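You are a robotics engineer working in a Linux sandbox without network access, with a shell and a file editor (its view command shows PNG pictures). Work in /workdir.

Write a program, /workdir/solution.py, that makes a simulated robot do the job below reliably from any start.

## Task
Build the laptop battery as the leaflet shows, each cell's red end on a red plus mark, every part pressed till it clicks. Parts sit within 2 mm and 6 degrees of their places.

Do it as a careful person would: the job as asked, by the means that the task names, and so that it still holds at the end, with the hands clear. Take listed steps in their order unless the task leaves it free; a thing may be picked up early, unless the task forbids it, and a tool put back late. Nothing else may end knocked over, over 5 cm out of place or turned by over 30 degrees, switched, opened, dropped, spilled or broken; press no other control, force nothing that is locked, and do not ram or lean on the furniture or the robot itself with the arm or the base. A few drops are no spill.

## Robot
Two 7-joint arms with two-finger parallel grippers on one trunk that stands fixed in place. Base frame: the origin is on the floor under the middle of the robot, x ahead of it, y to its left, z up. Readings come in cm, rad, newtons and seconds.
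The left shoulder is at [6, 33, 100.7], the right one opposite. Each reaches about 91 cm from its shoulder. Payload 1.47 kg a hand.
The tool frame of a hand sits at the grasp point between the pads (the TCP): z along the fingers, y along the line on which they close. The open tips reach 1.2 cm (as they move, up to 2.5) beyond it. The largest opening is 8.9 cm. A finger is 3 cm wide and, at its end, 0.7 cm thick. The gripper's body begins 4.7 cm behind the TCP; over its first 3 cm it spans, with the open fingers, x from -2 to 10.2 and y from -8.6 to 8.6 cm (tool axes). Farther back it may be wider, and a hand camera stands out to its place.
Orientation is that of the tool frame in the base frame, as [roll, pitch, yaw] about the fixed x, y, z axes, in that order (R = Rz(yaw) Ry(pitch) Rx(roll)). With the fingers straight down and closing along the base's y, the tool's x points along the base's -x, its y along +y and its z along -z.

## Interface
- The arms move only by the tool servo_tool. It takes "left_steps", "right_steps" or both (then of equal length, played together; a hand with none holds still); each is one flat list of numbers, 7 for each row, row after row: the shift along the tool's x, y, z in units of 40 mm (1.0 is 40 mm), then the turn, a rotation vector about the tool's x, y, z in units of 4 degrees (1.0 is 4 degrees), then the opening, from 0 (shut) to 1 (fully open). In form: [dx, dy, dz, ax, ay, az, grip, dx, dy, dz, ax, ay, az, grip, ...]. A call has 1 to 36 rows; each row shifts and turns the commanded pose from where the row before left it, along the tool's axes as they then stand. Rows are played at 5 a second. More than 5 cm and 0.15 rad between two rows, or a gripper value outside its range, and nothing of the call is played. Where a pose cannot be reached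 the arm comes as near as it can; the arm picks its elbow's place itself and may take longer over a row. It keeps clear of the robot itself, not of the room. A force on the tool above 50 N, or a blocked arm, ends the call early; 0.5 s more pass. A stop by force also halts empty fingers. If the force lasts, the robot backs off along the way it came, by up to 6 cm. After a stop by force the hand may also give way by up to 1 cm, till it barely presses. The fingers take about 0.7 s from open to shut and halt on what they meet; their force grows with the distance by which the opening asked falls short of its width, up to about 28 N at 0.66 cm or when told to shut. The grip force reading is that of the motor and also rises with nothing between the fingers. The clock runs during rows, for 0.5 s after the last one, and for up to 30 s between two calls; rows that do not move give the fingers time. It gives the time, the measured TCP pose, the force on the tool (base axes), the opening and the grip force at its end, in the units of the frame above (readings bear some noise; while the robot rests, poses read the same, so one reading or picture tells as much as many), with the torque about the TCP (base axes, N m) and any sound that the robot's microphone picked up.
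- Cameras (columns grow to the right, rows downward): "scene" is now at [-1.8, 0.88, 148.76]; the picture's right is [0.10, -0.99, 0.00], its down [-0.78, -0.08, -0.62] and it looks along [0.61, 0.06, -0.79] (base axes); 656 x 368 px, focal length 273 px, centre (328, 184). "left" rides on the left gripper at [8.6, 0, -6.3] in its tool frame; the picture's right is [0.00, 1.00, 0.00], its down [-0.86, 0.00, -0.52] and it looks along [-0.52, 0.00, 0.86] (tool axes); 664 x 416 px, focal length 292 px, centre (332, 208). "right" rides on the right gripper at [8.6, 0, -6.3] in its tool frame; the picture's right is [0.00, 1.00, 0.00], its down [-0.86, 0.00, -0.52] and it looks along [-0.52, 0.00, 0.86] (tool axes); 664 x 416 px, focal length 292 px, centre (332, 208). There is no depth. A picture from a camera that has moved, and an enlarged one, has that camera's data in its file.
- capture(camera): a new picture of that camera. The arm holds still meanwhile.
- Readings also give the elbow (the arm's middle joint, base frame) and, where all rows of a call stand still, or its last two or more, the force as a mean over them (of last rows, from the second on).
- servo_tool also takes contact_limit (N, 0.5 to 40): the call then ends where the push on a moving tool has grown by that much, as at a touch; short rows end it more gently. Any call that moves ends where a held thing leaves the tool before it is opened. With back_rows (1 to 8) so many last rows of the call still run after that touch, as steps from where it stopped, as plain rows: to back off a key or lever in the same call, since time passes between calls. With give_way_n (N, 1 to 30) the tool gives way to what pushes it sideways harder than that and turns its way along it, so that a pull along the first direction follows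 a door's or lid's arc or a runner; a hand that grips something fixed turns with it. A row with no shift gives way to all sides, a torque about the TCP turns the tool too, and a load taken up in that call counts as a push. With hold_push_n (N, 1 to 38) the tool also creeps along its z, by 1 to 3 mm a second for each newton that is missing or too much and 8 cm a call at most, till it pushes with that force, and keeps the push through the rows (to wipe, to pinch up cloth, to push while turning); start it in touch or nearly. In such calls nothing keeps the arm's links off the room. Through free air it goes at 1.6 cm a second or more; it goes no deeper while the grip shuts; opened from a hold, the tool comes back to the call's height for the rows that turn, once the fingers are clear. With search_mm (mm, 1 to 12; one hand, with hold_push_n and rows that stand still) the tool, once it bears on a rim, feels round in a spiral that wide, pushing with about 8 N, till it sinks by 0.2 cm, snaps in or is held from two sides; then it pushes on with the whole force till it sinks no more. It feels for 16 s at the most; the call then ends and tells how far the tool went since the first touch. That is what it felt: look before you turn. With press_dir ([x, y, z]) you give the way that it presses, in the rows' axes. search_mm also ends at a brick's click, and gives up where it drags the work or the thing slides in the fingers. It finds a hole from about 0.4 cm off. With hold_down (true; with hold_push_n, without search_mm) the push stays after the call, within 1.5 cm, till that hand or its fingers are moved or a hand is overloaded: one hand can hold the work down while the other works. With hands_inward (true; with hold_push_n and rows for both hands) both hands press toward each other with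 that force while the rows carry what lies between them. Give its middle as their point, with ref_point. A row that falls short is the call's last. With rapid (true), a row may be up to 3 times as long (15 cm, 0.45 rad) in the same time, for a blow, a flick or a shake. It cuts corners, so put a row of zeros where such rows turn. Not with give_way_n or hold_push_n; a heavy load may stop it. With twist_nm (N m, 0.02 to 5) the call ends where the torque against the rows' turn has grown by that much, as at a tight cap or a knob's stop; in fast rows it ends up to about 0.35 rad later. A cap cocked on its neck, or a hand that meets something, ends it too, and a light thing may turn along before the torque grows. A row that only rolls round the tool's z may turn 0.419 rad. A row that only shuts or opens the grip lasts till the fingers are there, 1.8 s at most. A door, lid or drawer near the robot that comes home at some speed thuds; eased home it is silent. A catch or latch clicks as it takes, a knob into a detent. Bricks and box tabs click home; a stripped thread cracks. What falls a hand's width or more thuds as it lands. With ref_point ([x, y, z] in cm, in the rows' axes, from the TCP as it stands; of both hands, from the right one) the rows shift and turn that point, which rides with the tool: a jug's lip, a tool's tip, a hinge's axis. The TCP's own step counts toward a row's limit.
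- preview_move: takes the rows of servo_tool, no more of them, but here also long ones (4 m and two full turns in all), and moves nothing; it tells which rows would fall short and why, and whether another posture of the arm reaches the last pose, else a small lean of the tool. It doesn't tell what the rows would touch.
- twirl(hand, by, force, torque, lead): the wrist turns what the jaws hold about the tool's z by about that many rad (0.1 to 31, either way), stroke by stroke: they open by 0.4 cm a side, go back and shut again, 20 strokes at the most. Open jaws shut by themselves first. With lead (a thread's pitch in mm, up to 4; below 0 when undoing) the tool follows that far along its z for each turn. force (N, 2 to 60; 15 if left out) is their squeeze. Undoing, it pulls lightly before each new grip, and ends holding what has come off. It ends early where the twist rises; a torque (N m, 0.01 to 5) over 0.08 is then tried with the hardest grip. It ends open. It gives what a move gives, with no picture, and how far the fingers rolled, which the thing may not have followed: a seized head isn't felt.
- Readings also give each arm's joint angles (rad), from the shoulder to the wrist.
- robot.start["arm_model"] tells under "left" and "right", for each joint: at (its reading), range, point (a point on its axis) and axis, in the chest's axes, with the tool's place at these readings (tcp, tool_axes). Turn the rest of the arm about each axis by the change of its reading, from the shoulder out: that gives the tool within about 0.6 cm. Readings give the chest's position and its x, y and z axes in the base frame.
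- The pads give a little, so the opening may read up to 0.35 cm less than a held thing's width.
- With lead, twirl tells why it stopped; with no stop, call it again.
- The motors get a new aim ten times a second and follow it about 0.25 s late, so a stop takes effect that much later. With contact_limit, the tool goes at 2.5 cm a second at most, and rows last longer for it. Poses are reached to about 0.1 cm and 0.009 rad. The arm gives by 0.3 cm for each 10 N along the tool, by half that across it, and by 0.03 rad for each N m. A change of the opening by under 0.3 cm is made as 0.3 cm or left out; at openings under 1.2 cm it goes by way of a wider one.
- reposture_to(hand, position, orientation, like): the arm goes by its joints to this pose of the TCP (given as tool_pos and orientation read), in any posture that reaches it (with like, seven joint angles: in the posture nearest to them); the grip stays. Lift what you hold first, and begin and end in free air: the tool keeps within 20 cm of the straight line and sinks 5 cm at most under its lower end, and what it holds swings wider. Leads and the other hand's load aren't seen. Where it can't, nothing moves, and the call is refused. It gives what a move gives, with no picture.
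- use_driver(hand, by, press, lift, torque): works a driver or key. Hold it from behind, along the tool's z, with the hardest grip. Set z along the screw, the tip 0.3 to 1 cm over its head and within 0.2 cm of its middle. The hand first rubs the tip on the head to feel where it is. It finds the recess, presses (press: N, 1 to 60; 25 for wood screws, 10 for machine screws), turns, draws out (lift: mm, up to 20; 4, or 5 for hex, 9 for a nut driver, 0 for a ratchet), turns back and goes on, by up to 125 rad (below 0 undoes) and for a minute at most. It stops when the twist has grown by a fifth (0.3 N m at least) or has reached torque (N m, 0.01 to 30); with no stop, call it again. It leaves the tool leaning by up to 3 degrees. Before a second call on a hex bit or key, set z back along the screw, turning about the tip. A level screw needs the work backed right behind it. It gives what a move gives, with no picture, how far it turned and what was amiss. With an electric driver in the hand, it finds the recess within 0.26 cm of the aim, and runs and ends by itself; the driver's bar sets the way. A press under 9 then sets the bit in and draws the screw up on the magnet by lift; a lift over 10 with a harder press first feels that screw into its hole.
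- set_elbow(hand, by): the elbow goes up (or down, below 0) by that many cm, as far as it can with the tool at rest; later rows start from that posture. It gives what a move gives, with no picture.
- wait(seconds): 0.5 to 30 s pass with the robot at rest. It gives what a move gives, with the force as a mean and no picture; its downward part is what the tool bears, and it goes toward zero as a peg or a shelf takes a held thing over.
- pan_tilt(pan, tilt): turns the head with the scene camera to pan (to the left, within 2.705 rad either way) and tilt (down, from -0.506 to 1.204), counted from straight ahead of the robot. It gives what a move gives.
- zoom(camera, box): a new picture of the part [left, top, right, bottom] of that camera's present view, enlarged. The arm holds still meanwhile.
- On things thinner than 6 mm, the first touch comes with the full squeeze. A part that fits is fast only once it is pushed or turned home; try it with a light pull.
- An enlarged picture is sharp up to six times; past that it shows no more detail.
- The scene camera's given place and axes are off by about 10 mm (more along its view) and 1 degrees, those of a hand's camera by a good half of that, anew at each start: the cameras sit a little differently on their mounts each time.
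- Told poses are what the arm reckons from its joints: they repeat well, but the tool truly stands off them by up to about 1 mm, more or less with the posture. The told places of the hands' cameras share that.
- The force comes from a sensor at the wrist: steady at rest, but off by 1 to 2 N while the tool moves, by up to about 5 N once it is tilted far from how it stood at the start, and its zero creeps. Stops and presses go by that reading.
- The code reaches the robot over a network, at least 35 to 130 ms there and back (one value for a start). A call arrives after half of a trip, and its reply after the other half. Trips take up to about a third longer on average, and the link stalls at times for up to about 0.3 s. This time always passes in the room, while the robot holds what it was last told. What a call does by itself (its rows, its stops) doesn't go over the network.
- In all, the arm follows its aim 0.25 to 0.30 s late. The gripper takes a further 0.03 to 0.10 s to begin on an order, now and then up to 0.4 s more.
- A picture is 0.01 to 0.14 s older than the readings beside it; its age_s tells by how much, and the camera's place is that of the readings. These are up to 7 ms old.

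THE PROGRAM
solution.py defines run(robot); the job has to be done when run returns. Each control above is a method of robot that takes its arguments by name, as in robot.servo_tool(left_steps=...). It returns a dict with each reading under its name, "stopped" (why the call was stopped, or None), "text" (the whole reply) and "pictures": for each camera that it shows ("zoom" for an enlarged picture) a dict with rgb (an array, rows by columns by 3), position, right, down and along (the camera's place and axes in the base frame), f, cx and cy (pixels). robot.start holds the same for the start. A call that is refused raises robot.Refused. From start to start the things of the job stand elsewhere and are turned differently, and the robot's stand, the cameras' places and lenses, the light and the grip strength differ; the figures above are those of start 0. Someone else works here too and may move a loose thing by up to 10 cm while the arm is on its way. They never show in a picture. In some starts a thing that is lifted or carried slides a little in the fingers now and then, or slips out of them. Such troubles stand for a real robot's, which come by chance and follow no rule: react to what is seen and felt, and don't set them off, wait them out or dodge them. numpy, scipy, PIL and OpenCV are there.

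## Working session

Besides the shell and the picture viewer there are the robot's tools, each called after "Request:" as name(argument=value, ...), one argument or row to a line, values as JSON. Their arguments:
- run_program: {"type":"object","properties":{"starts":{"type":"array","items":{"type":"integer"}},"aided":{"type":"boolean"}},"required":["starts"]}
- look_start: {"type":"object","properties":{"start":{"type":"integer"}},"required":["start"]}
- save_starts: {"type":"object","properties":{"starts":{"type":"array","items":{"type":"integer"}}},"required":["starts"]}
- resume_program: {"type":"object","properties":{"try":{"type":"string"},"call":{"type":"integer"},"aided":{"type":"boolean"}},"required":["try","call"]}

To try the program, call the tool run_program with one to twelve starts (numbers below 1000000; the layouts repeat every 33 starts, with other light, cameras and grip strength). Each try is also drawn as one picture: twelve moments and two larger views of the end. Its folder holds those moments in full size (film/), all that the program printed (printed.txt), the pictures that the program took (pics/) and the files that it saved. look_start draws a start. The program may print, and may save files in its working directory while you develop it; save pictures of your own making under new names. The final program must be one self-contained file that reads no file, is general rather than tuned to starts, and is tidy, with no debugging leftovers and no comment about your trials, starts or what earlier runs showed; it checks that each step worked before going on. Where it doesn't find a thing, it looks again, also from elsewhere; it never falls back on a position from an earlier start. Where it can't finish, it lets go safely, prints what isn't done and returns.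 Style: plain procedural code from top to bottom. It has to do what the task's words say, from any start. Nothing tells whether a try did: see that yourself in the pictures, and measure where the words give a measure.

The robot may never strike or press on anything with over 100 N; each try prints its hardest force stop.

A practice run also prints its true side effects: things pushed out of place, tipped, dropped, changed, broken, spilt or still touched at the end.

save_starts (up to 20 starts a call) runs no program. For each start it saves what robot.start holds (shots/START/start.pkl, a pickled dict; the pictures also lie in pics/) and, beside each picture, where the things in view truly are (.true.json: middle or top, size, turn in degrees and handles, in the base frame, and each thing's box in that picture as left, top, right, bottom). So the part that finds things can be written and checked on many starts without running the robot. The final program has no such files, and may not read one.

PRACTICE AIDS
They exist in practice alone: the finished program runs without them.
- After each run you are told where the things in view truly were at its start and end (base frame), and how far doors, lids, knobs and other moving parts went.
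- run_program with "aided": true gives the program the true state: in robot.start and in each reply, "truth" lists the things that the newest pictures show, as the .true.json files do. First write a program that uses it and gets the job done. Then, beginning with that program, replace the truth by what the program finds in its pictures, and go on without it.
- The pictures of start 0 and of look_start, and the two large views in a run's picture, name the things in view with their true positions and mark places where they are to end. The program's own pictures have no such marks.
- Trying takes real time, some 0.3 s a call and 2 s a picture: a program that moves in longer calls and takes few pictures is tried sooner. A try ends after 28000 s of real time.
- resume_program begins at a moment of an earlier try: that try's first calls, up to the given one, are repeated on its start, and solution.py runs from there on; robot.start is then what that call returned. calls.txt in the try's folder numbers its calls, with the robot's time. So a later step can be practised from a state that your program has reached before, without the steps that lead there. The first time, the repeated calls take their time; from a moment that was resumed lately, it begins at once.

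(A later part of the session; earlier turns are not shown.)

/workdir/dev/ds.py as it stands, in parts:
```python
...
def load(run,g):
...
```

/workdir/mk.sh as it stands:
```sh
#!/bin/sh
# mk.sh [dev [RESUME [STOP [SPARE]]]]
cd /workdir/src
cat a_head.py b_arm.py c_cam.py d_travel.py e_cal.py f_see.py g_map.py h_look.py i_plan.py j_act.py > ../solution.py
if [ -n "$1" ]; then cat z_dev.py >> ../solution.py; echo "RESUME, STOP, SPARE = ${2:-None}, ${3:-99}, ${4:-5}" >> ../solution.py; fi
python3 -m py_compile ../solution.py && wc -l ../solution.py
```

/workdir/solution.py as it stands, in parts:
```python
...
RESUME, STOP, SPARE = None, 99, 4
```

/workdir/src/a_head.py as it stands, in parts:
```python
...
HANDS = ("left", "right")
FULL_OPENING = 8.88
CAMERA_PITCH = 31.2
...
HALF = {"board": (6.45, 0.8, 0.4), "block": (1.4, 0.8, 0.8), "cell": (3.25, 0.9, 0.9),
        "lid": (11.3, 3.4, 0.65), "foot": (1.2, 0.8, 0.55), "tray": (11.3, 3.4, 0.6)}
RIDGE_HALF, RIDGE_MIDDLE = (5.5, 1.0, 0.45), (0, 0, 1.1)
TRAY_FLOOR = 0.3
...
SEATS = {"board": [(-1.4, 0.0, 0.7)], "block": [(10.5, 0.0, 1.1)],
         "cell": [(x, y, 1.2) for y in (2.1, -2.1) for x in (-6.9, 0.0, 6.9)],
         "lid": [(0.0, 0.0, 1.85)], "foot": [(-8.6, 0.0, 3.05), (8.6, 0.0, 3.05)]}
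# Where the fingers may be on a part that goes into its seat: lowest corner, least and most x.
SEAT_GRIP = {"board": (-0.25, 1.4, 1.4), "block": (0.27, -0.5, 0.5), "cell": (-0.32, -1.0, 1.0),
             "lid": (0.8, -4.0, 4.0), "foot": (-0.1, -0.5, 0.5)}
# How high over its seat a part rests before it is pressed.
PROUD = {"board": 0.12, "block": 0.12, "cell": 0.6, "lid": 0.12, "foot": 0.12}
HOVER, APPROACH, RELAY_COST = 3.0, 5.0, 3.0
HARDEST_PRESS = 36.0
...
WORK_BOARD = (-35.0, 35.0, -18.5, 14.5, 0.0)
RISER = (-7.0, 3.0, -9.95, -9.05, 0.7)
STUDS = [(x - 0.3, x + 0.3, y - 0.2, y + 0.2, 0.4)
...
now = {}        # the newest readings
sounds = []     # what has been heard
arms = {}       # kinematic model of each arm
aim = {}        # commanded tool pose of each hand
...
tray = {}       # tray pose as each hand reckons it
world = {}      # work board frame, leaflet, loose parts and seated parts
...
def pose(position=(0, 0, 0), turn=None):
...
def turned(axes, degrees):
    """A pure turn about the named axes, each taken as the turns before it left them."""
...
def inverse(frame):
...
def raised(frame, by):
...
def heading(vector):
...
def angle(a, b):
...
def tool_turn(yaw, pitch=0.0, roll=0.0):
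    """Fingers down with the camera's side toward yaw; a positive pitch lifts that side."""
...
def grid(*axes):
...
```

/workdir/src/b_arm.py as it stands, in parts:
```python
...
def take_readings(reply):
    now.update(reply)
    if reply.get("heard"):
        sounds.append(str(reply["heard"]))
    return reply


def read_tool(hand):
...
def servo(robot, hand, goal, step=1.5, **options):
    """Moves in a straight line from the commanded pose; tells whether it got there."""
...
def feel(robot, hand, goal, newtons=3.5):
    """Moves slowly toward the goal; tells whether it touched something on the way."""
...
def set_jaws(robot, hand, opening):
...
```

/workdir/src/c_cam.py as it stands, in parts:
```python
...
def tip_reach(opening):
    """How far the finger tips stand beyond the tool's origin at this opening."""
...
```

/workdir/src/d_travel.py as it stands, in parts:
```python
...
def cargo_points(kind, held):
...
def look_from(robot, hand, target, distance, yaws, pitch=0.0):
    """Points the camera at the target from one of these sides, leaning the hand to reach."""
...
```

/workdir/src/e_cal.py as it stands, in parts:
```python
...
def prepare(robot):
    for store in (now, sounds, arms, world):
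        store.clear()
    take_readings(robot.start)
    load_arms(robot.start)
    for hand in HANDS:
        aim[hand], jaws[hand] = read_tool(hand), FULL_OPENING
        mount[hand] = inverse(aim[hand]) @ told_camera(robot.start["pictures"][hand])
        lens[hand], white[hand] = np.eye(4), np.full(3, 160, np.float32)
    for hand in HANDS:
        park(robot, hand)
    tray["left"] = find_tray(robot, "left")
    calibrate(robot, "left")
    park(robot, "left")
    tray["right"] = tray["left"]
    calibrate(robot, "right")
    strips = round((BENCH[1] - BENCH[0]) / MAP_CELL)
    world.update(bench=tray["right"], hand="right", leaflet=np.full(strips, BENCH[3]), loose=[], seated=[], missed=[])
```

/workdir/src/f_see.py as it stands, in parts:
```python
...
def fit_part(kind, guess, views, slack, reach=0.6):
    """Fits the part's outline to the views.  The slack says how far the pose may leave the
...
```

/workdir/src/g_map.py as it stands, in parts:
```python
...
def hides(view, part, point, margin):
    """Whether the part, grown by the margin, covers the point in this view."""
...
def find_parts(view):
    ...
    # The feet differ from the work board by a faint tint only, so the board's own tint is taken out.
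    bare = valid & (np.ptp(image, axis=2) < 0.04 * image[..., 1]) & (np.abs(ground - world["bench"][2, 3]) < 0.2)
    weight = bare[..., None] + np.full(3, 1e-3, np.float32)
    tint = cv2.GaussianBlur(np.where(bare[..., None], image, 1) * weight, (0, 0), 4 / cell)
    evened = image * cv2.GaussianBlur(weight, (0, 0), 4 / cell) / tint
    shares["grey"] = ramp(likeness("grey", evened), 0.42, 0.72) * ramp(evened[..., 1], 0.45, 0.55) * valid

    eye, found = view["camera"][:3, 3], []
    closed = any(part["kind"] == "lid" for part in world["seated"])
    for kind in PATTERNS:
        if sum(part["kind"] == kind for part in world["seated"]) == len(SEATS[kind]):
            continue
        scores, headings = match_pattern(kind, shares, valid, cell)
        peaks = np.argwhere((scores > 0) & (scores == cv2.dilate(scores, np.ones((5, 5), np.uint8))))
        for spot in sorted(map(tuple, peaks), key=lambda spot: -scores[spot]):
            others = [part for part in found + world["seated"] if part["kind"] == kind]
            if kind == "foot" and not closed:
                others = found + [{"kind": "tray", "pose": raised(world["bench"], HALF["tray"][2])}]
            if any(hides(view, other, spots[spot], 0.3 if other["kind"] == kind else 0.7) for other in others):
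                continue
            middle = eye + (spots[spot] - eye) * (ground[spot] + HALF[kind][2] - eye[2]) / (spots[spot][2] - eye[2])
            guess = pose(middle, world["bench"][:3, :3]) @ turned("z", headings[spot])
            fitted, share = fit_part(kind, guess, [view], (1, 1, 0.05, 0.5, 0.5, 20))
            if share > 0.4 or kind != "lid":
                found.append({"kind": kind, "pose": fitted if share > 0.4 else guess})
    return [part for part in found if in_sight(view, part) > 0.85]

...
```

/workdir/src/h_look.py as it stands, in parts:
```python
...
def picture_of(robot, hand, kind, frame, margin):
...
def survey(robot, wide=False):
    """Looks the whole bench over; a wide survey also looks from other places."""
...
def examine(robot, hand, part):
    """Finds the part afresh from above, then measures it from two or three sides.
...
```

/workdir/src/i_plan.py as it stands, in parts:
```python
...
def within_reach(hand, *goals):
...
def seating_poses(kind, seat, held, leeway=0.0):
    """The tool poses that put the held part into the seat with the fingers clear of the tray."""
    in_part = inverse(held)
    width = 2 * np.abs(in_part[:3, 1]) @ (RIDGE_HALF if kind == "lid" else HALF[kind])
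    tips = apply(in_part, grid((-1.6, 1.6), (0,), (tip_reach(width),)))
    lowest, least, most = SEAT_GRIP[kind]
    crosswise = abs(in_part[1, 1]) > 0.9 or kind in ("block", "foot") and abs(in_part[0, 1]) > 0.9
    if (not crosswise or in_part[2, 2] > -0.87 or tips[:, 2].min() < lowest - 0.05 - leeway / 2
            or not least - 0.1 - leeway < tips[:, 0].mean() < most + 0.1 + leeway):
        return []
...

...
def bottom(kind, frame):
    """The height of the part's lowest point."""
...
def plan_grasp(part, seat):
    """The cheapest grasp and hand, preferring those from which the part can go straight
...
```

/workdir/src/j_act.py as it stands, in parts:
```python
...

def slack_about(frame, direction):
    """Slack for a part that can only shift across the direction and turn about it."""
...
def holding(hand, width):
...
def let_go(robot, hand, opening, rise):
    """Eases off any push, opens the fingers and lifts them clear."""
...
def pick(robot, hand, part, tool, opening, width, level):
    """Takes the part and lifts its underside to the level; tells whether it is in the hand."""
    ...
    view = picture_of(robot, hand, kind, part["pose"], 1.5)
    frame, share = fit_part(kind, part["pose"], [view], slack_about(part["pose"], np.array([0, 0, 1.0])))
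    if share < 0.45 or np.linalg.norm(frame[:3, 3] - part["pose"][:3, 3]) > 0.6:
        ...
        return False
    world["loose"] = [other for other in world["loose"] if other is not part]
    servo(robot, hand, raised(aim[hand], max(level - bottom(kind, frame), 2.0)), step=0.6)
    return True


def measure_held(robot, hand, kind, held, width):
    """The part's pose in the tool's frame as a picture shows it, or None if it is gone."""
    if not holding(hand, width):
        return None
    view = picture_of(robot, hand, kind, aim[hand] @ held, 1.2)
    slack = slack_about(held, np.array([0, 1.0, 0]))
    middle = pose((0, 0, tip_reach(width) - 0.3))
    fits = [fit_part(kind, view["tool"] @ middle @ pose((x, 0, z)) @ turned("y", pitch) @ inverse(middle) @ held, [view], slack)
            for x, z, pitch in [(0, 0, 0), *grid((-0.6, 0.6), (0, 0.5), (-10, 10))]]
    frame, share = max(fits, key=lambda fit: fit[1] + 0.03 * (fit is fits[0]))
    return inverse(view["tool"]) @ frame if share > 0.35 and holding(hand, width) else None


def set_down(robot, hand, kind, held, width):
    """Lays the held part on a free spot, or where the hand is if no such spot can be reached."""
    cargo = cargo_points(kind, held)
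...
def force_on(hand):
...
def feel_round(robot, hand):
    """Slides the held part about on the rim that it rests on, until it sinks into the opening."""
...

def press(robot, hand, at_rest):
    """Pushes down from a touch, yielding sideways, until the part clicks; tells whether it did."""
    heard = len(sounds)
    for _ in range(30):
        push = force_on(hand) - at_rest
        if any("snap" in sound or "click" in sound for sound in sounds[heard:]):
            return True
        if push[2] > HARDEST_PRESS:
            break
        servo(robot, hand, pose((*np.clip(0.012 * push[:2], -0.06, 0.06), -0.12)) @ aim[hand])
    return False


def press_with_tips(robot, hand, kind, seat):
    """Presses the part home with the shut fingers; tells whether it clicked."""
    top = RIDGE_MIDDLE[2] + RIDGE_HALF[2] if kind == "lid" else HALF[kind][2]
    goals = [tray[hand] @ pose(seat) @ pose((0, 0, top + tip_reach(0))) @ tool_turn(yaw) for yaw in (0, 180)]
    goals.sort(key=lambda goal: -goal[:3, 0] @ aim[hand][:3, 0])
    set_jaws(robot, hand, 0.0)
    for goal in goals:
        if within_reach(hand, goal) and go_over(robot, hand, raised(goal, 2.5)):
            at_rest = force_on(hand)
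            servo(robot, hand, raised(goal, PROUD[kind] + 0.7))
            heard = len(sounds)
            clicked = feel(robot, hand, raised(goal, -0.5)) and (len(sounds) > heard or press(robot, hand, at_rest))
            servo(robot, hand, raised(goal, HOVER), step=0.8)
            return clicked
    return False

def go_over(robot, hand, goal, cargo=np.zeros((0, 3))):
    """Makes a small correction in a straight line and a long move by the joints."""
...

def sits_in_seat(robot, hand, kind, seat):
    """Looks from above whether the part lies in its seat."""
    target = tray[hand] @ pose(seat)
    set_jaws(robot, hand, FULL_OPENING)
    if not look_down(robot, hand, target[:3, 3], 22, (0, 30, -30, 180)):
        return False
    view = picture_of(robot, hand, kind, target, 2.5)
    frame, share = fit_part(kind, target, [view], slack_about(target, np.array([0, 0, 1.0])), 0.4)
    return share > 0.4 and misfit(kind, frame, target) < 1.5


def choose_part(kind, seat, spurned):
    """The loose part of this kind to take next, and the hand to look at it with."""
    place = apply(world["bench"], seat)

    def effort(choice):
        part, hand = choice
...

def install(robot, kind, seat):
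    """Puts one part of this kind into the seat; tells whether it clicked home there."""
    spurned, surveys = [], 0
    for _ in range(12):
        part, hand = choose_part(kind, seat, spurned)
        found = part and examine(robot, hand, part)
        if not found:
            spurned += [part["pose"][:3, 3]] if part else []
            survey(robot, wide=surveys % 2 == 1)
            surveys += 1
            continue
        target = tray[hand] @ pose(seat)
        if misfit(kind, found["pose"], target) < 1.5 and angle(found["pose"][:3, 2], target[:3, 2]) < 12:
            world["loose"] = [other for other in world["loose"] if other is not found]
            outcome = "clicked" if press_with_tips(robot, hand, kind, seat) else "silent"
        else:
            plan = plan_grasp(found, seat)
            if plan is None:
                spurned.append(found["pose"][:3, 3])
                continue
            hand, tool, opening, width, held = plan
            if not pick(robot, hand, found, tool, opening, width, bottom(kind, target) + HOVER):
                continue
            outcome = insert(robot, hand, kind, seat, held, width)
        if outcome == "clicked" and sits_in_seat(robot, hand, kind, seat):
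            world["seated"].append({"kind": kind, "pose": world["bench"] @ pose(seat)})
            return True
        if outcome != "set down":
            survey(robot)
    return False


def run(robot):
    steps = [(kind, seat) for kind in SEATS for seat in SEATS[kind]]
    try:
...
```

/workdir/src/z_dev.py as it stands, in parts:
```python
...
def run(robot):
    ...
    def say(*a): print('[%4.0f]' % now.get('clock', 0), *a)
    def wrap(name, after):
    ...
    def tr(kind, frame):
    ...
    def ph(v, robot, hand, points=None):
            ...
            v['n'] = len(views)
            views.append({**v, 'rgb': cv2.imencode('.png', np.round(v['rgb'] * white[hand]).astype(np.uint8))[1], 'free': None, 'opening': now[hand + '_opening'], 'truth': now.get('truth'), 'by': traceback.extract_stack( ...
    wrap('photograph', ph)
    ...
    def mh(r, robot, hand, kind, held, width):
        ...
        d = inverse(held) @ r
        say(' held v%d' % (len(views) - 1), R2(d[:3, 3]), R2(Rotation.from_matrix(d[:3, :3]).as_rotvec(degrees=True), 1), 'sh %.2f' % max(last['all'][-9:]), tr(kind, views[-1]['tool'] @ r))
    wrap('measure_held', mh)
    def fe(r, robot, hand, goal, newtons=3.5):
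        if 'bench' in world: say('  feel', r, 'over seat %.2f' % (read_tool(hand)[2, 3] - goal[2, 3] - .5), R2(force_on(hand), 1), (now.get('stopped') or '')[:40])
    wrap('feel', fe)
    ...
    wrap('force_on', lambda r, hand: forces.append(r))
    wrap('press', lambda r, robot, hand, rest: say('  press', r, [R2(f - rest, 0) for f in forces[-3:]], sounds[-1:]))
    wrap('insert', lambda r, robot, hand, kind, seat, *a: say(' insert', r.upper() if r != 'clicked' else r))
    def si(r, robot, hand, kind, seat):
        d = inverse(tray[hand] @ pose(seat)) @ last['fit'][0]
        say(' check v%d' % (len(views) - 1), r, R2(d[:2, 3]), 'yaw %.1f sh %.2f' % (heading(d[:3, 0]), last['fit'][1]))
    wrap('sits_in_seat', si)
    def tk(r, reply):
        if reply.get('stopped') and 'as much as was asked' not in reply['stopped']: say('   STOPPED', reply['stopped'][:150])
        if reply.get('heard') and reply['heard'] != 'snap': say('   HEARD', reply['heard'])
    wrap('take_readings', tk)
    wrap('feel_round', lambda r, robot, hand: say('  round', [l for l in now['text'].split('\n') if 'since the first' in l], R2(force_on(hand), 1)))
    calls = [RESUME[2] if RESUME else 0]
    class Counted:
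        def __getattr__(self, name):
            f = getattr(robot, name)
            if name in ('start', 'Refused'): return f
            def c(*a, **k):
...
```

View /workdir/pics/m.png

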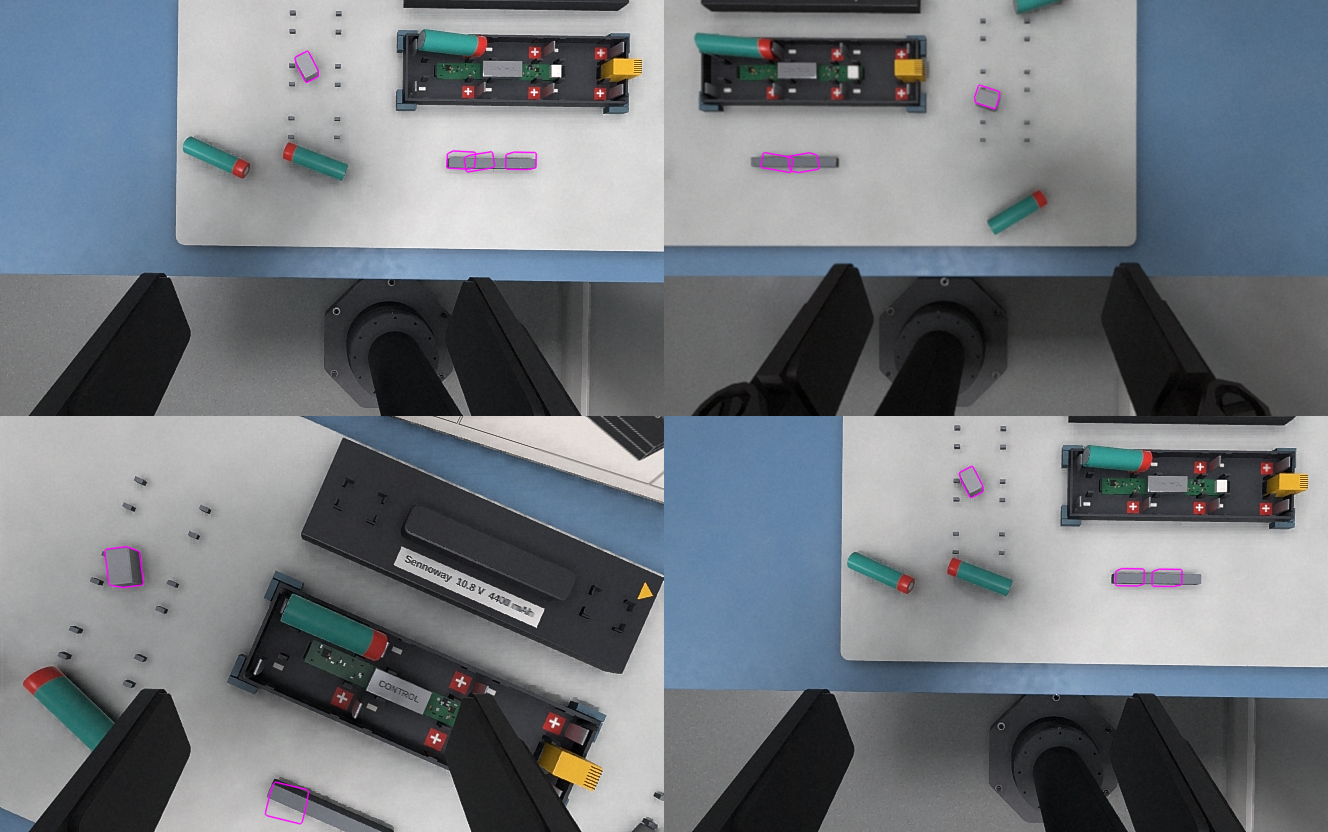

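```bash
cd /workdir; cat > /tmp/c3.py <<'E'
import pickle,glob,numpy as np,json
from scipy.spatial.transform import Rotation as R
np.set_printoptions(precision=3,suppress=True)
for f in sorted(glob.glob('runs/01*/log.pkl')):
    d=pickle.load(open(f,'rb'))
    print(f,[(h,d['mount'][h][:3,3],R.from_matrix(d['mount'][h][:3,:3]).as_euler('zyx',degrees=True)) for h in d['mount']])
for s in (0,1,2,3):
    st=pickle.load(open('shots/%d/start.pkl'%s,'rb'))
    for h in ('left','right'):
        p=st['pictures'][h]; T=np.eye(4); T[:3,:3]=R.from_euler('xyz',st[h+'_orientation']).as_matrix(); T[:3,3]=st[h+'_tool_pos']
        m=st['arm_model'][h]
        print(s,h,np.linalg.inv(T)[:3]@np.r_[p['position'],1],T[:3,:3].T@p['along'],T[:3,:3].T@p['right'],st[h+'_tool_pos'],m['tcp'])
E
python3 /tmp/c3.py
```

```text
runs/010_start0/log.pkl [('left', array([ 8.604, -0.016, -6.212]), array([ 89.934, -31.124,  -0.036])), ('right', array([ 8.612, -0.002, -6.311]), array([ 89.96 , -31.159,  -0.014]))]
runs/010_start13/log.pkl [('left', array([ 8.569, -0.01 , -6.236]), array([ 90.009, -31.125,  -0.023])), ('right', array([ 8.617,  0.008, -6.318]), array([ 90.005, -31.155,   0.015]))]
runs/010_start17/log.pkl [('left', array([ 8.576, -0.013, -6.223]), array([ 89.953, -31.137,  -0.024])), ('right', array([ 8.628,  0.02 , -6.303]), array([ 90.011, -31.171,  -0.001]))]
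runs/010_start2/log.pkl [('left', array([ 8.59 ,  0.023, -6.215]), array([ 90.022, -31.146,  -0.039])), ('right', array([ 8.632, -0.005, -6.3  ]), array([ 90.028, -31.159,  -0.006]))]
runs/010_start6/log.pkl [('left', array([ 8.595,  0.012, -6.202]), array([ 89.962, -31.184,  -0.007])), ('right', array([ 8.618,  0.   , -6.328]), array([ 89.993, -31.155,  -0.001]))]
runs/010_start7/log.pkl [('left', array([ 8.584, -0.006, -6.229]), array([ 89.968, -31.103,  -0.007])), ('right', array([ 8.628,  0.008, -6.3  ]), array([ 89.981, -31.161,   0.028]))]
runs/010_start8/log.pkl [('left', array([ 8.59 ,  0.009, -6.253]), array([ 89.969, -31.13 ,  -0.004])), ('right', array([ 8.614,  0.009, -6.303]), array([ 89.991, -31.132,  -0.003]))]
runs/011_start0/log.pkl [('left', array([ 8.591, -0.005, -6.225]), array([ 89.975, -31.117,  -0.023])), ('right', array([ 8.61 , -0.006, -6.327]), array([ 89.959, -31.119,   0.005]))]
runs/013_start0/log.pkl [('left', array([ 8.6  , -0.013, -6.217]), array([ 89.944, -31.143,  -0.019])), ('right', array([ 8.622, -0.002, -6.333]), array([ 89.969, -31.127,  -0.029]))]
0 left [ 8.54   0.006 -6.23 ] [-0.518 -0.     0.855] [0.001 1.    0.001] [38.97, 24.96, 109.21] [38.98, 24.95, 8.51]
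0 right [ 8.67   0.039 -6.31 ] [-0.519 -0.001  0.855] [0.    1.    0.001] [30.32, -49.5, 105.73] [30.32, -49.49, 5.03]
1 left [ 8.601  0.056 -6.226] [-0.518 -0.002  0.856] [-0.002  1.     0.   ] [39.52, 24.02, 105.98] [39.55, 23.98, 5.29]
1 right [ 8.65  -0.059 -6.33 ] [-0.517  0.     0.856] [-0.  1. -0.] [45.76, -6.92, 101.8] [45.76, -6.94, 1.11]
2 left [ 8.65  -0.099 -6.19 ] [-0.517 -0.002  0.856] [-0.001  1.     0.002] [42.62, 18.12, 103.21] [42.62, 18.11, 2.51]
2 right [ 8.597  0.059 -6.337] [-0.516 -0.003  0.857] [-0.     1.     0.003] [42.54, -18.27, 108.21] [42.53, -18.28, 7.51]
3 left [ 8.53   0.077 -6.19 ] [-0.516  0.     0.856] [0. 1. 0.] [40.12, 23.05, 105.1] [40.13, 23.05, 4.4]
3 right [ 8.68   0.006 -6.33 ] [-0.517 -0.     0.856] [-0.001  1.    -0.   ] [43.69, -15.24, 101.0] [43.7, -15.27, 0.31]
```

```bash
cd /workdir; cat > /tmp/ed.py <<'E'
def sub(f,a,b):
    s=open('/workdir/src/'+f).read(); assert s.count(a)==1,(f,a,s.count(a)); open('/workdir/src/'+f,'w').write(s.replace(a,b))
def func(f,name,new):
    import re
    s=open('/workdir/src/'+f).read()
    m=re.search(r'^def %s\(.*?(?=^def |^# ---|\Z)'%name,s,re.S|re.M); assert m,(f,name)
    tail='\n\n\n' if new and m.end()<len(s) else '\n' if new else ''
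    open('/workdir/src/'+f,'w').write(s[:m.start()]+new.strip('\n')+tail+s[m.end():])
E
cat > /tmp/e1.py <<'E'
from ed import *
sub('a_head.py','"foot": (1.2, 0.8, 0.55), "tray": (11.3, 3.4, 0.6)}','"foot": (1.2, 0.8, 0.55),\n        "tray": (11.3, 3.4, 0.6), "riser": (5.0, 0.45, 0.35)}')
sub('a_head.py','"block": (0.27, -0.5, 0.5)','"block": (0.35, -0.5, 0.5)')
sub('a_head.py','(x, y, 1.2) for y in (2.1','(x, y, 1.25) for y in (2.1')
sub('a_head.py','"cell": 0.6, "lid"','"cell": 0.57, "lid"')
sub('a_head.py','RISER = (-7.0, 3.0, -9.95, -9.05, 0.7)','RISER, RISER_MIDDLE = (-7.0, 3.0, -9.95, -9.05, 0.7), (-2.0, -9.5, 0.35)')
sub('a_head.py','sounds = []     # what has been heard','clicks = []     # the clicks heard from the part in work')
sub('b_arm.py','''    if reply.get("heard"):
        sounds.append(str(reply["heard"]))''','''    if any(word in str(reply.get("heard")) for word in ("snap", "click")):
        clicks.append(reply["clock"])''')
sub('e_cal.py','(now, sounds, arms, world)','(now, clicks, arms, world)')
sub('g_map.py','''            if any(hides(view, other, spots[spot], 0.3''','''            if kind == "foot" and hides(view, riser, spots[spot], 0.35):
                continue
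            if any(hides(view, other, spots[spot], 0.3''')
sub('g_map.py','''    closed = any(''','''    riser = {"kind": "riser", "pose": world["bench"] @ pose(RISER_MIDDLE)}
    closed = any(''')
sub('i_plan.py','lowest - 0.05 - leeway / 2','lowest - 0.05 - leeway')
func('j_act.py','slack_about','''
def slack_in(frame, slack):
    """The slack, given along and about the axes that the frame is stated in, in the frame's own axes."""
    return (np.reshape(slack, (2, 3)) @ frame[:3, :3] ** 2).ravel()
''')
sub('j_act.py','slack_about(part["pose"], np.array([0, 0, 1.0])))','slack_in(part["pose"], (1, 1, 0.03, 0.7, 0.7, 15)))')
sub('j_act.py','''    world["loose"] = [other for other in world["loose"] if other is not part]
    servo''','''    world["loose"] = [other for other in world["loose"] if other is not part]
    clicks.clear()
    servo''')
func('j_act.py','measure_held','''
def measure_held(robot, hand, kind, held, width):
    """The part's pose in the tool's frame as a picture shows it, or None if it is gone.
    One view tells little about distance, so a slide is believed only on clear evidence."""
    if not holding(hand, width):
        return None
    view = picture_of(robot, hand, kind, aim[hand] @ held, 1.2)
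    slack = slack_in(held, (0.08, 0.3, 0.12, 0.7, 1.5, 0.7))
    pad = pose((0, 0, tip_reach(width) - 0.3))
    slides = [pad @ pose((x, 0, z)) @ turned("y", pitch) @ inverse(pad)
              for x, z, pitch in [(0, 0, 0), *grid((-0.6, 0, 0.6), (0, 0.5), (-12, 0, 12))]]
    fits = [fit_part(kind, view["tool"] @ slide @ held, [view], slack) for slide in slides]
    frame, share = max(fits, key=lambda fit: fit[1] + 0.1 * (fit is fits[0]))
    return inverse(view["tool"]) @ frame if share > 0.35 and holding(hand, width) else None
''')
func('j_act.py','press','''
def press(robot, hand, at_rest):
    """Pushes down from a touch, yielding sideways, until the part clicks."""
    for _ in range(30):
        push = force_on(hand) - at_rest
        if clicks or push[2] > HARDEST_PRESS:
            return
        servo(robot, hand, pose((*np.clip(0.012 * push[:2], -0.06, 0.06), -0.12)) @ aim[hand])


def over_seat(hand, goal):
    return read_tool(hand)[2, 3] - goal[2, 3]
''')
func('j_act.py','press_with_tips','''
def press_with_tips(robot, hand, kind, seat):
    """Presses the part home with the shut fingers, unless it lies too high to be in its seat."""
    top = RIDGE_MIDDLE[2] + RIDGE_HALF[2] if kind == "lid" else HALF[kind][2]
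    goals = [tray[hand] @ pose(seat) @ pose((0, 0, top + tip_reach(0))) @ tool_turn(yaw) for yaw in (0, 180)]
    goals.sort(key=lambda goal: -goal[:3, 0] @ aim[hand][:3, 0])
    set_jaws(robot, hand, 0.0)
    for goal in goals:
        if within_reach(hand, goal) and go_over(robot, hand, raised(goal, 2.5)):
            at_rest = force_on(hand)
            if feel(robot, hand, raised(goal, -0.5)) and over_seat(hand, goal) < PROUD[kind] + 0.28:
                press(robot, hand, at_rest)
            servo(robot, hand, raised(goal, HOVER), step=0.8)
            return
''')
func('j_act.py','insert','''
def lower_into(robot, hand, kind, goal, width):
    """Lowers the held part into its seat, lets go and presses it home; tells whether it went in."""
    at_rest = force_on(hand)
    servo(robot, hand, raised(goal, PROUD[kind] + 1.5))
    touched = feel(robot, hand, raised(goal, -0.5))
    if touched and PROUD[kind] + 0.3 < over_seat(hand, goal) < 1.5 and holding(hand, width):
        feel_round(robot, hand)
    if not (touched and holding(hand, width) and over_seat(hand, goal) < PROUD[kind] + 0.3):
        servo(robot, hand, raised(goal, HOVER))
        return False
    if kind == "block":
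        # Opened between the contact plates, the fingers would wedge there and lift the tray.
        servo(robot, hand, raised(aim[hand], 0.35))
    elif kind != "cell":
        press(robot, hand, at_rest)
    let_go(robot, hand, width + 0.6, HOVER)
    return True


def insert(robot, hand, kind, seat, held, width):
    """Brings the held part into its seat.  Gives "in", "lost", or "set down" where it has
    to be taken again."""
    target = tray[hand] @ pose(seat)
    measured = False
    for _ in range(7):
        goals = [goal for goal in seating_poses(kind, target, held, 0.3) if within_reach(hand, goal)]
        goals.sort(key=lambda goal: -goal[:3, 0] @ aim[hand][:3, 0])
        goal = next((goal for goal in goals if go_over(robot, hand, raised(goal, HOVER), cargo_points(kind, held))), None)
        if goal is None or not holding(hand, width):
            break
        if measured and lower_into(robot, hand, kind, goal, width):
            return "in"
        if not measured:
            seen = measure_held(robot, hand, kind, held, width)
            if seen is None:
                break
            held = seen
        measured = not measured
    if not holding(hand, width):
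        return "lost"
    set_down(robot, hand, kind, held, width)
    return "set down"
''')
func('j_act.py','misfit','''
def lies_in(kind, frame, target, proud):
    """Whether the part lies level in its seat, no higher over it than proud."""
    local = inverse(target) @ frame
    turn = angle(local[:3, 0], (1, 0, 0))
    turn = min(turn, 180 - turn) if kind == "foot" else turn
    upright = kind == "cell" or angle(local[:3, 2], (0, 0, 1)) < 8
    return np.linalg.norm(local[:2, 3]) < 0.35 and abs(local[2, 3]) < proud + 0.35 and turn < 6 and upright
''')
func('j_act.py','sits_in_seat','''
def sits_in_seat(robot, hand, kind, seat):
    """Looks from two sides whether the part sits in its seat."""
    target = tray[hand] @ pose(seat)
    along = heading(target[:3, 0])
    set_jaws(robot, hand, FULL_OPENING)
    views = []
    for sides, pitch in (((90, -90), CAMERA_PITCH), ((-90, 90), 5), ((0, 180), 5), ((180, 0), 5)):
        if look_from(robot, hand, target[:3, 3], 22, along + np.array(sides), pitch):
            views.append(picture_of(robot, hand, kind, target, 2.5))
        if len(views) > 1:
            frame, share = fit_part(kind, target, views, (1, 1, 1, 0.1 if kind == "cell" else 3, 3, 10), 0.4)
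            if share > 0.4 and lies_in(kind, frame, target, 0.0):
                return True
    return False
''')
func('j_act.py','install','''
def install(robot, kind, seat):
    """Puts one part of this kind into the seat; tells whether it clicked home there."""
    spurned, surveys = [], 0
    clicks.clear()
    for _ in range(14):
        part, hand = choose_part(kind, seat, spurned)
        found = part and examine(robot, hand, part)
        if not found:
            spurned += [part["pose"][:3, 3]] if part else []
            survey(robot, wide=surveys % 2 == 1)
            surveys += 1
            continue
        if lies_in(kind, found["pose"], tray[hand] @ pose(seat), PROUD[kind]):
            world["loose"] = [other for other in world["loose"] if other is not found]
            outcome = "in"
        else:
            plan = plan_grasp(found, seat)
            if plan is None:
                spurned.append(found["pose"][:3, 3])
                continue
            hand, tool, opening, width, held = plan
            if not pick(robot, hand, found, tool, opening, width, bottom(kind, world["bench"] @ pose(seat)) + HOVER):
                continue
            outcome = insert(robot, hand, kind, seat, held, width)
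        if outcome == "in" and not clicks:
            press_with_tips(robot, hand, kind, seat)
        if outcome == "in" and clicks:
            world["seated"].append({"kind": kind, "pose": world["bench"] @ pose(seat)})
            return sits_in_seat(robot, hand, kind, seat)
        if outcome != "set down":
            survey(robot)
    return False
''')
sub('z_dev.py',"'clock': now['clock']})","'clock': now['clock'], 'aim': aim[hand]})")
sub('z_dev.py',"""wrap('press', lambda r, robot, hand, rest: say('  press', r, [R2(f - rest, 0) for f in forces[-3:]], sounds[-1:]))""","""wrap('press', lambda r, robot, hand, rest: say('  press', 'clicked' if clicks else 'SILENT', [R2(f - rest, 0) for f in forces[-3:]]))""")
sub('z_dev.py',"r.upper() if r != 'clicked' else r","r.upper() if r != 'in' else r")
sub('z_dev.py',"R2(d[:2, 3]), 'yaw %.1f sh %.2f' % (heading(d[:3, 0]), last['fit'][1]))","R2(d[:3, 3]), R2(Rotation.from_matrix(d[:3, :3]).as_rotvec(degrees=True), 1), 'sh %.2f' % last['fit'][1], tr(kind, last['fit'][0]))")
sub('z_dev.py',"'sh %.2f' % max(last['all'][-9:]), tr(kind, views[-1]['tool'] @ r))","'sh %.2f/%.2f' % (last['all'][-19], max(last['all'][-19:])), tr(kind, views[-1]['tool'] @ r), 'off', R2(views[-1]['tool'][:3, 3] - aim[hand][:3, 3]))")
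sub('z_dev.py',"R2(force_on(hand), 1), (now.get('stopped') or '')[:40])","R2(force_on(hand), 1))")
sub('z_dev.py',"'as much as was asked' not in reply['stopped']","'as much as was asked' not in reply['stopped'] and 'sank and bears' not in reply['stopped']")
E
cd /tmp; python3 e1.py; cd /workdir; ./mk.sh dev "('013',0,75)" 99 5
```

```text
1418 ../solution.py
```

Request:
resume_program(
  try="013_start0",
  call=75,
  aided=true,
)

```text
start 0: the program crashed; ended at 167 s after 47 calls; force stops 0; side effects: none; picture: runs/014_start0/film.png
truly, at the start (base frame, cm): control board middle [52.0, 4.0, 75.9], turned -90.0 degrees; yellow contact block middle [56.2, -26.8, 75.6], turned 136.0 degrees; battery cell middle [51.9, 22.2, 75.7], turned 70.0 degrees; battery cell middle [74.9, -20.5, 75.7], turned 92.0 degrees; battery cell middle [52.1, 32.3, 75.7], turned -114.0 degrees; battery cell middle [46.7, -19.8, 75.7], turned -59.0 degrees; battery cell middle [43.8, 15.2, 75.7], turned -130.0 degrees; battery cell middle [69.8, -22.6, 75.7], turned -72.0 degrees; battery lid middle [71.7, 2.0, 75.9], turned -90.0 degrees; grey battery foot middle [61.7, 23.3, 75.3], turned 30.0 degrees; grey battery foot middle [58.7, -16.6, 75.3], turned 72.0 degrees
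truly, at the end (base frame, cm): control board middle [61.5, 3.4, 75.5], turned -90.0 degrees; yellow contact block middle [56.2, -26.8, 75.6], turned 136.0 degrees; battery cell middle [51.9, 22.2, 75.7], turned 70.0 degrees; battery cell middle [74.9, -20.5, 75.7], turned 91.0 degrees; battery cell middle [52.1, 32.3, 75.7], turned -114.0 degrees; battery cell middle [46.7, -19.8, 75.7], turned -59.0 degrees; battery cell middle [43.8, 15.2, 75.7], turned -130.0 degrees; battery cell middle [69.8, -22.6, 75.7], turned -72.0 degrees; battery lid middle [71.7, 2.0, 75.9], turned -90.0 degrees; grey battery foot middle [61.7, 23.3, 75.3], turned 30.0 degrees; grey battery foot middle [58.7, -16.6, 75.3], turned 72.0 degrees; battery work board middle [59.5, 2.0, 74.7], turned -90.0 degrees; battery shell middle [61.5, 2.0, 75.6], turned -90.0 degrees
[ 104] == step 0 board call 75
[ 112] examine left board [52.1, 4.0, 75.9] v3 ERR [0.07, 0.01, -0.11] yaw -0 tilt 0/1 sh 0.70
[ 112]  plan left w1.6 gap0.6 lean1 roll1 tip[1.4, -0.0, -0.12]
[ 125]  pick ok sh 0.77 shift [-0.01, -0.01, -0.0] open 1.59 None
[ 127]  held v4 [-0.02, 0.01, 0.05] [0.0, 0.4, 0.2] sh 0.88/0.88 ERR [0.05, 0.03, -0.17] yaw 0 tilt 0/0 off [0.08, 0.02, 0.01]
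[ 132]   feel True over seat 0.89 [-0.3, 0.1, 0.3]
[ 136]   round ['the left tool went since the first touch: [-0.24, 0.05, -0.77]'] [-0.1, 0.5, 1.5]
[ 144]   press clicked [[-3.0, 2.0, 12.0], [-2.0, 1.0, 14.0], [-3.0, 2.0, 15.0]]
[ 147]  insert in
[ 159]  check v6 True [-0.04, -0.05, 0.01] [1.3, 0.2, -0.1] sh 0.72 ERR [0.02, 0.04, -0.12] yaw -0 tilt 0/1
[ 159] == step 1 block call 118
real 74 s
Traceback (most recent call last):
  File "solution.py", line 1414, in run
    _run(Counted())
    ~~~~^^^^^^^^^^^
  File "solution.py", line 1319, in run
    while steps and install(robot, *steps[0]):
                    ~~~~~~~^^^^^^^^^^^^^^^^^^
  File "solution.py", line 1397, in install
    return inst(robot, kind, seat)
  File "solution.py", line 1286, in install
    found = part and examine(robot, hand, part)
                     ~~~~~~~^^^^^^^^^^^^^^^^^^^
  File "solution.py", line 1337, in w
    r = f(*a, **k); after(r, *a, **k); return r
  File "solution.py", line 892, in examine
    note_parts(photograph(robot, hand))
               ~~~~~~~~~~^^^^^^^^^^^^^
  File "solution.py", line 1337, in w
    r = f(*a, **k); after(r, *a, **k); return r
  File "solution.py", line 277, in photograph
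    whole = robot.start["pictures"][hand]
            ~~~~~~~~~~~~~~~~~~~~~~~^^^^^^
KeyError: 'right'
```

```bash
cd /workdir; cat > /tmp/e2.py <<'E'
from ed import *
sub('z_dev.py',"""            if name in ('start', 'Refused'): return f""","""            if name == 'start' and RESUME:
                import glob, json
                return {'pictures': {h: {**json.load(open(glob.glob('/workdir/runs/%s*/pics/000_%s.json' % (RESUME[0], h))[0])), 'rgb': np.zeros((416, 664, 3))} for h in HANDS}}
            if name in ('start', 'Refused'): return f""")
E
cd /tmp; python3 e2.py; cd /workdir; cat runs/013_start0/pics/000_right.json; ./mk.sh dev "('013',0,75)" 99 5
```

```text
{"position": [21.65, -49.46, 112.04], "right": [0.0001, 1.0, -0.0009], "down": [0.8551, 0.0004, 0.5185], "along": [0.5185, -0.0009, -0.8551], "f": 291.8, "cx": 332.0, "cy": 208.0, "age_s": 0.044}1421 ../solution.py
```

Request:
resume_program(
  try="013_start0",
  call=75,
  aided=true,
)

```text
start 0: the program ran to its end; ended at 1081 s after 679 calls; force stops 0; side effects: none; picture: runs/015_start0/film.png
truly, at the start (base frame, cm): control board middle [52.0, 4.0, 75.9], turned -90.0 degrees; yellow contact block middle [56.2, -26.8, 75.6], turned 136.0 degrees; battery cell middle [51.9, 22.2, 75.7], turned 70.0 degrees; battery cell middle [74.9, -20.5, 75.7], turned 92.0 degrees; battery cell middle [52.1, 32.3, 75.7], turned -114.0 degrees; battery cell middle [46.7, -19.8, 75.7], turned -59.0 degrees; battery cell middle [43.8, 15.2, 75.7], turned -130.0 degrees; battery cell middle [69.8, -22.6, 75.7], turned -72.0 degrees; battery lid middle [71.7, 2.0, 75.9], turned -90.0 degrees; grey battery foot middle [61.7, 23.3, 75.3], turned 30.0 degrees; grey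 battery foot middle [58.7, -16.6, 75.3], turned 72.0 degrees
truly, at the end (base frame, cm): yellow contact block middle [61.5, -8.5, 75.9], turned -90.0 degrees; battery lid middle [61.5, 2.0, 77.1], turned -90.0 degrees; grey battery foot middle [61.5, 10.6, 77.8], turned 90.0 degrees; grey battery foot middle [61.5, -6.6, 77.8], turned 90.0 degrees
 [-0.0, 12.0, -0.0] sh 0.00/0.56 ERR [0.07, -0.52, -0.77] yaw -0 tilt 1/12 off [0.04, 0.09, 0.02]
[ 830]   feel False over seat -0.54 [-0.4, -0.8, 0.7]
[ 833]  held v87 [0.0, 0.06, -0.0] [0.0, -0.0, 0.0] sh 0.54/0.54 ERR [-0.04, -0.36, -0.89] yaw -0 tilt 11/0 off [0.04, 0.06, -0.01]
[ 839]   feel False over seat -0.59 [-0.6, -0.5, 0.7]
[ 842]  held v88 [0.0, 0.01, -0.0] [0.0, 0.0, 0.0] sh 0.55/0.55 ERR [-0.06, -0.39, -0.86] yaw -0 tilt 11/0 off [0.07, 0.03, -0.09]
[ 847]   feel False over seat -0.57 [-0.3, -0.6, 0.3]
[ 850]  held v89 [-0.0, 0.0, 0.0] [0.0, 0.0, 0.0] sh 0.57/0.57 ERR [-0.03, -0.32, -0.88] yaw -0 tilt 11/0 off [0.09, 0.0, -0.11]
[ 863]  insert SET DOWN
[ 877] examine right foot [53.5, -5.5, 74.7] v94 ERR [-0.06, -0.01, 0.48] yaw 1 tilt 0/69 sh 0.75
[ 877]  plan right w2.4 gap0.6 lean7 roll-1 tip[-0.0, -0.53, 0.87]
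[ 896]  pick ok sh 0.55 shift [0.06, 0.33, -0.12] open 2.32 None
[ 908]  insert SET DOWN
[ 925] examine right foot [53.5, -5.5, 75.7] v99 ERR [0.01, 0.07, 0.41] yaw -0 tilt 0/69 sh 0.72
[ 925]  plan right w2.4 gap0.6 lean7 roll1 tip[-0.0, -0.53, 0.87]
[ 946]  pick ok sh 0.59 shift [-0.29, -0.08, 0.08] open 2.32 None
[ 956]  insert SET DOWN
[ 968] examine right foot [53.6, -5.6, 76.4] v104 ERR [-0.01, -0.0, 0.08] yaw 0 tilt 0/1 sh 0.76
[ 968]  plan right w1.6 gap0.6 lean1 roll-0 tip[-0.0, -0.0, -0.12]
[ 982]  pick ok sh 0.67 shift [0.1, 0.02, 0.0] open 1.51 None
[ 985]  held v105 [0.0, 0.02, -0.01] [-0.0, 0.0, -0.0] sh 0.53/0.53 ERR [-0.02, -0.02, -0.02] yaw -0 tilt 1/0 off [-0.02, -0.01, -0.03]
[ 992]   feel True over seat 0.08 [0.4, -0.6, 0.4]
[1002]   press clicked [[-2.0, -1.0, 13.0], [-1.0, -1.0, 15.0], [-2.0, -2.0, 16.0]]
[1006]  insert in
[1018]  check v108 True [0.02, -0.05, 0.02] [0.0, 0.2, 0.1] sh 0.68 ERR [-0.04, 0.07, 0.04] yaw 0 tilt 0/0
[1018] == step 10 foot call 706
[1030] examine right foot [58.8, -16.6, 75.3] v113 ERR [-0.0, -0.02, 0.01] yaw -1 tilt 0/1 sh 0.86
[1030]  plan right w1.6 gap0.6 lean1 roll-0 tip[0.0, 0.0, 0.03]
[1044]  pick ok sh 0.75 shift [-0.01, 0.03, -0.0] open 1.57 None
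[1046]  held v114 [-0.01, 0.01, 0.02] [0.0, -0.0, 0.0] sh 0.52/0.53 ERR [-0.05, -0.02, -0.12] yaw -0 tilt 2/0 off [-0.05, -0.09, 0.04]
[1052]   feel True over seat 0.01 [0.2, -0.6, 0.3]
[1061]   press clicked [[-3.0, -1.0, 15.0], [-2.0, -1.0, 16.0], [-5.0, -2.0, 18.0]]
[1065]  insert in
[1077]  check v116 True [0.07, -0.06, -0.04] [-0.6, 0.0, -0.2] sh 0.91 ERR [-0.05, -0.09, -0.02] yaw -0 tilt 0/1
The battery is built.
real 1475 s
```

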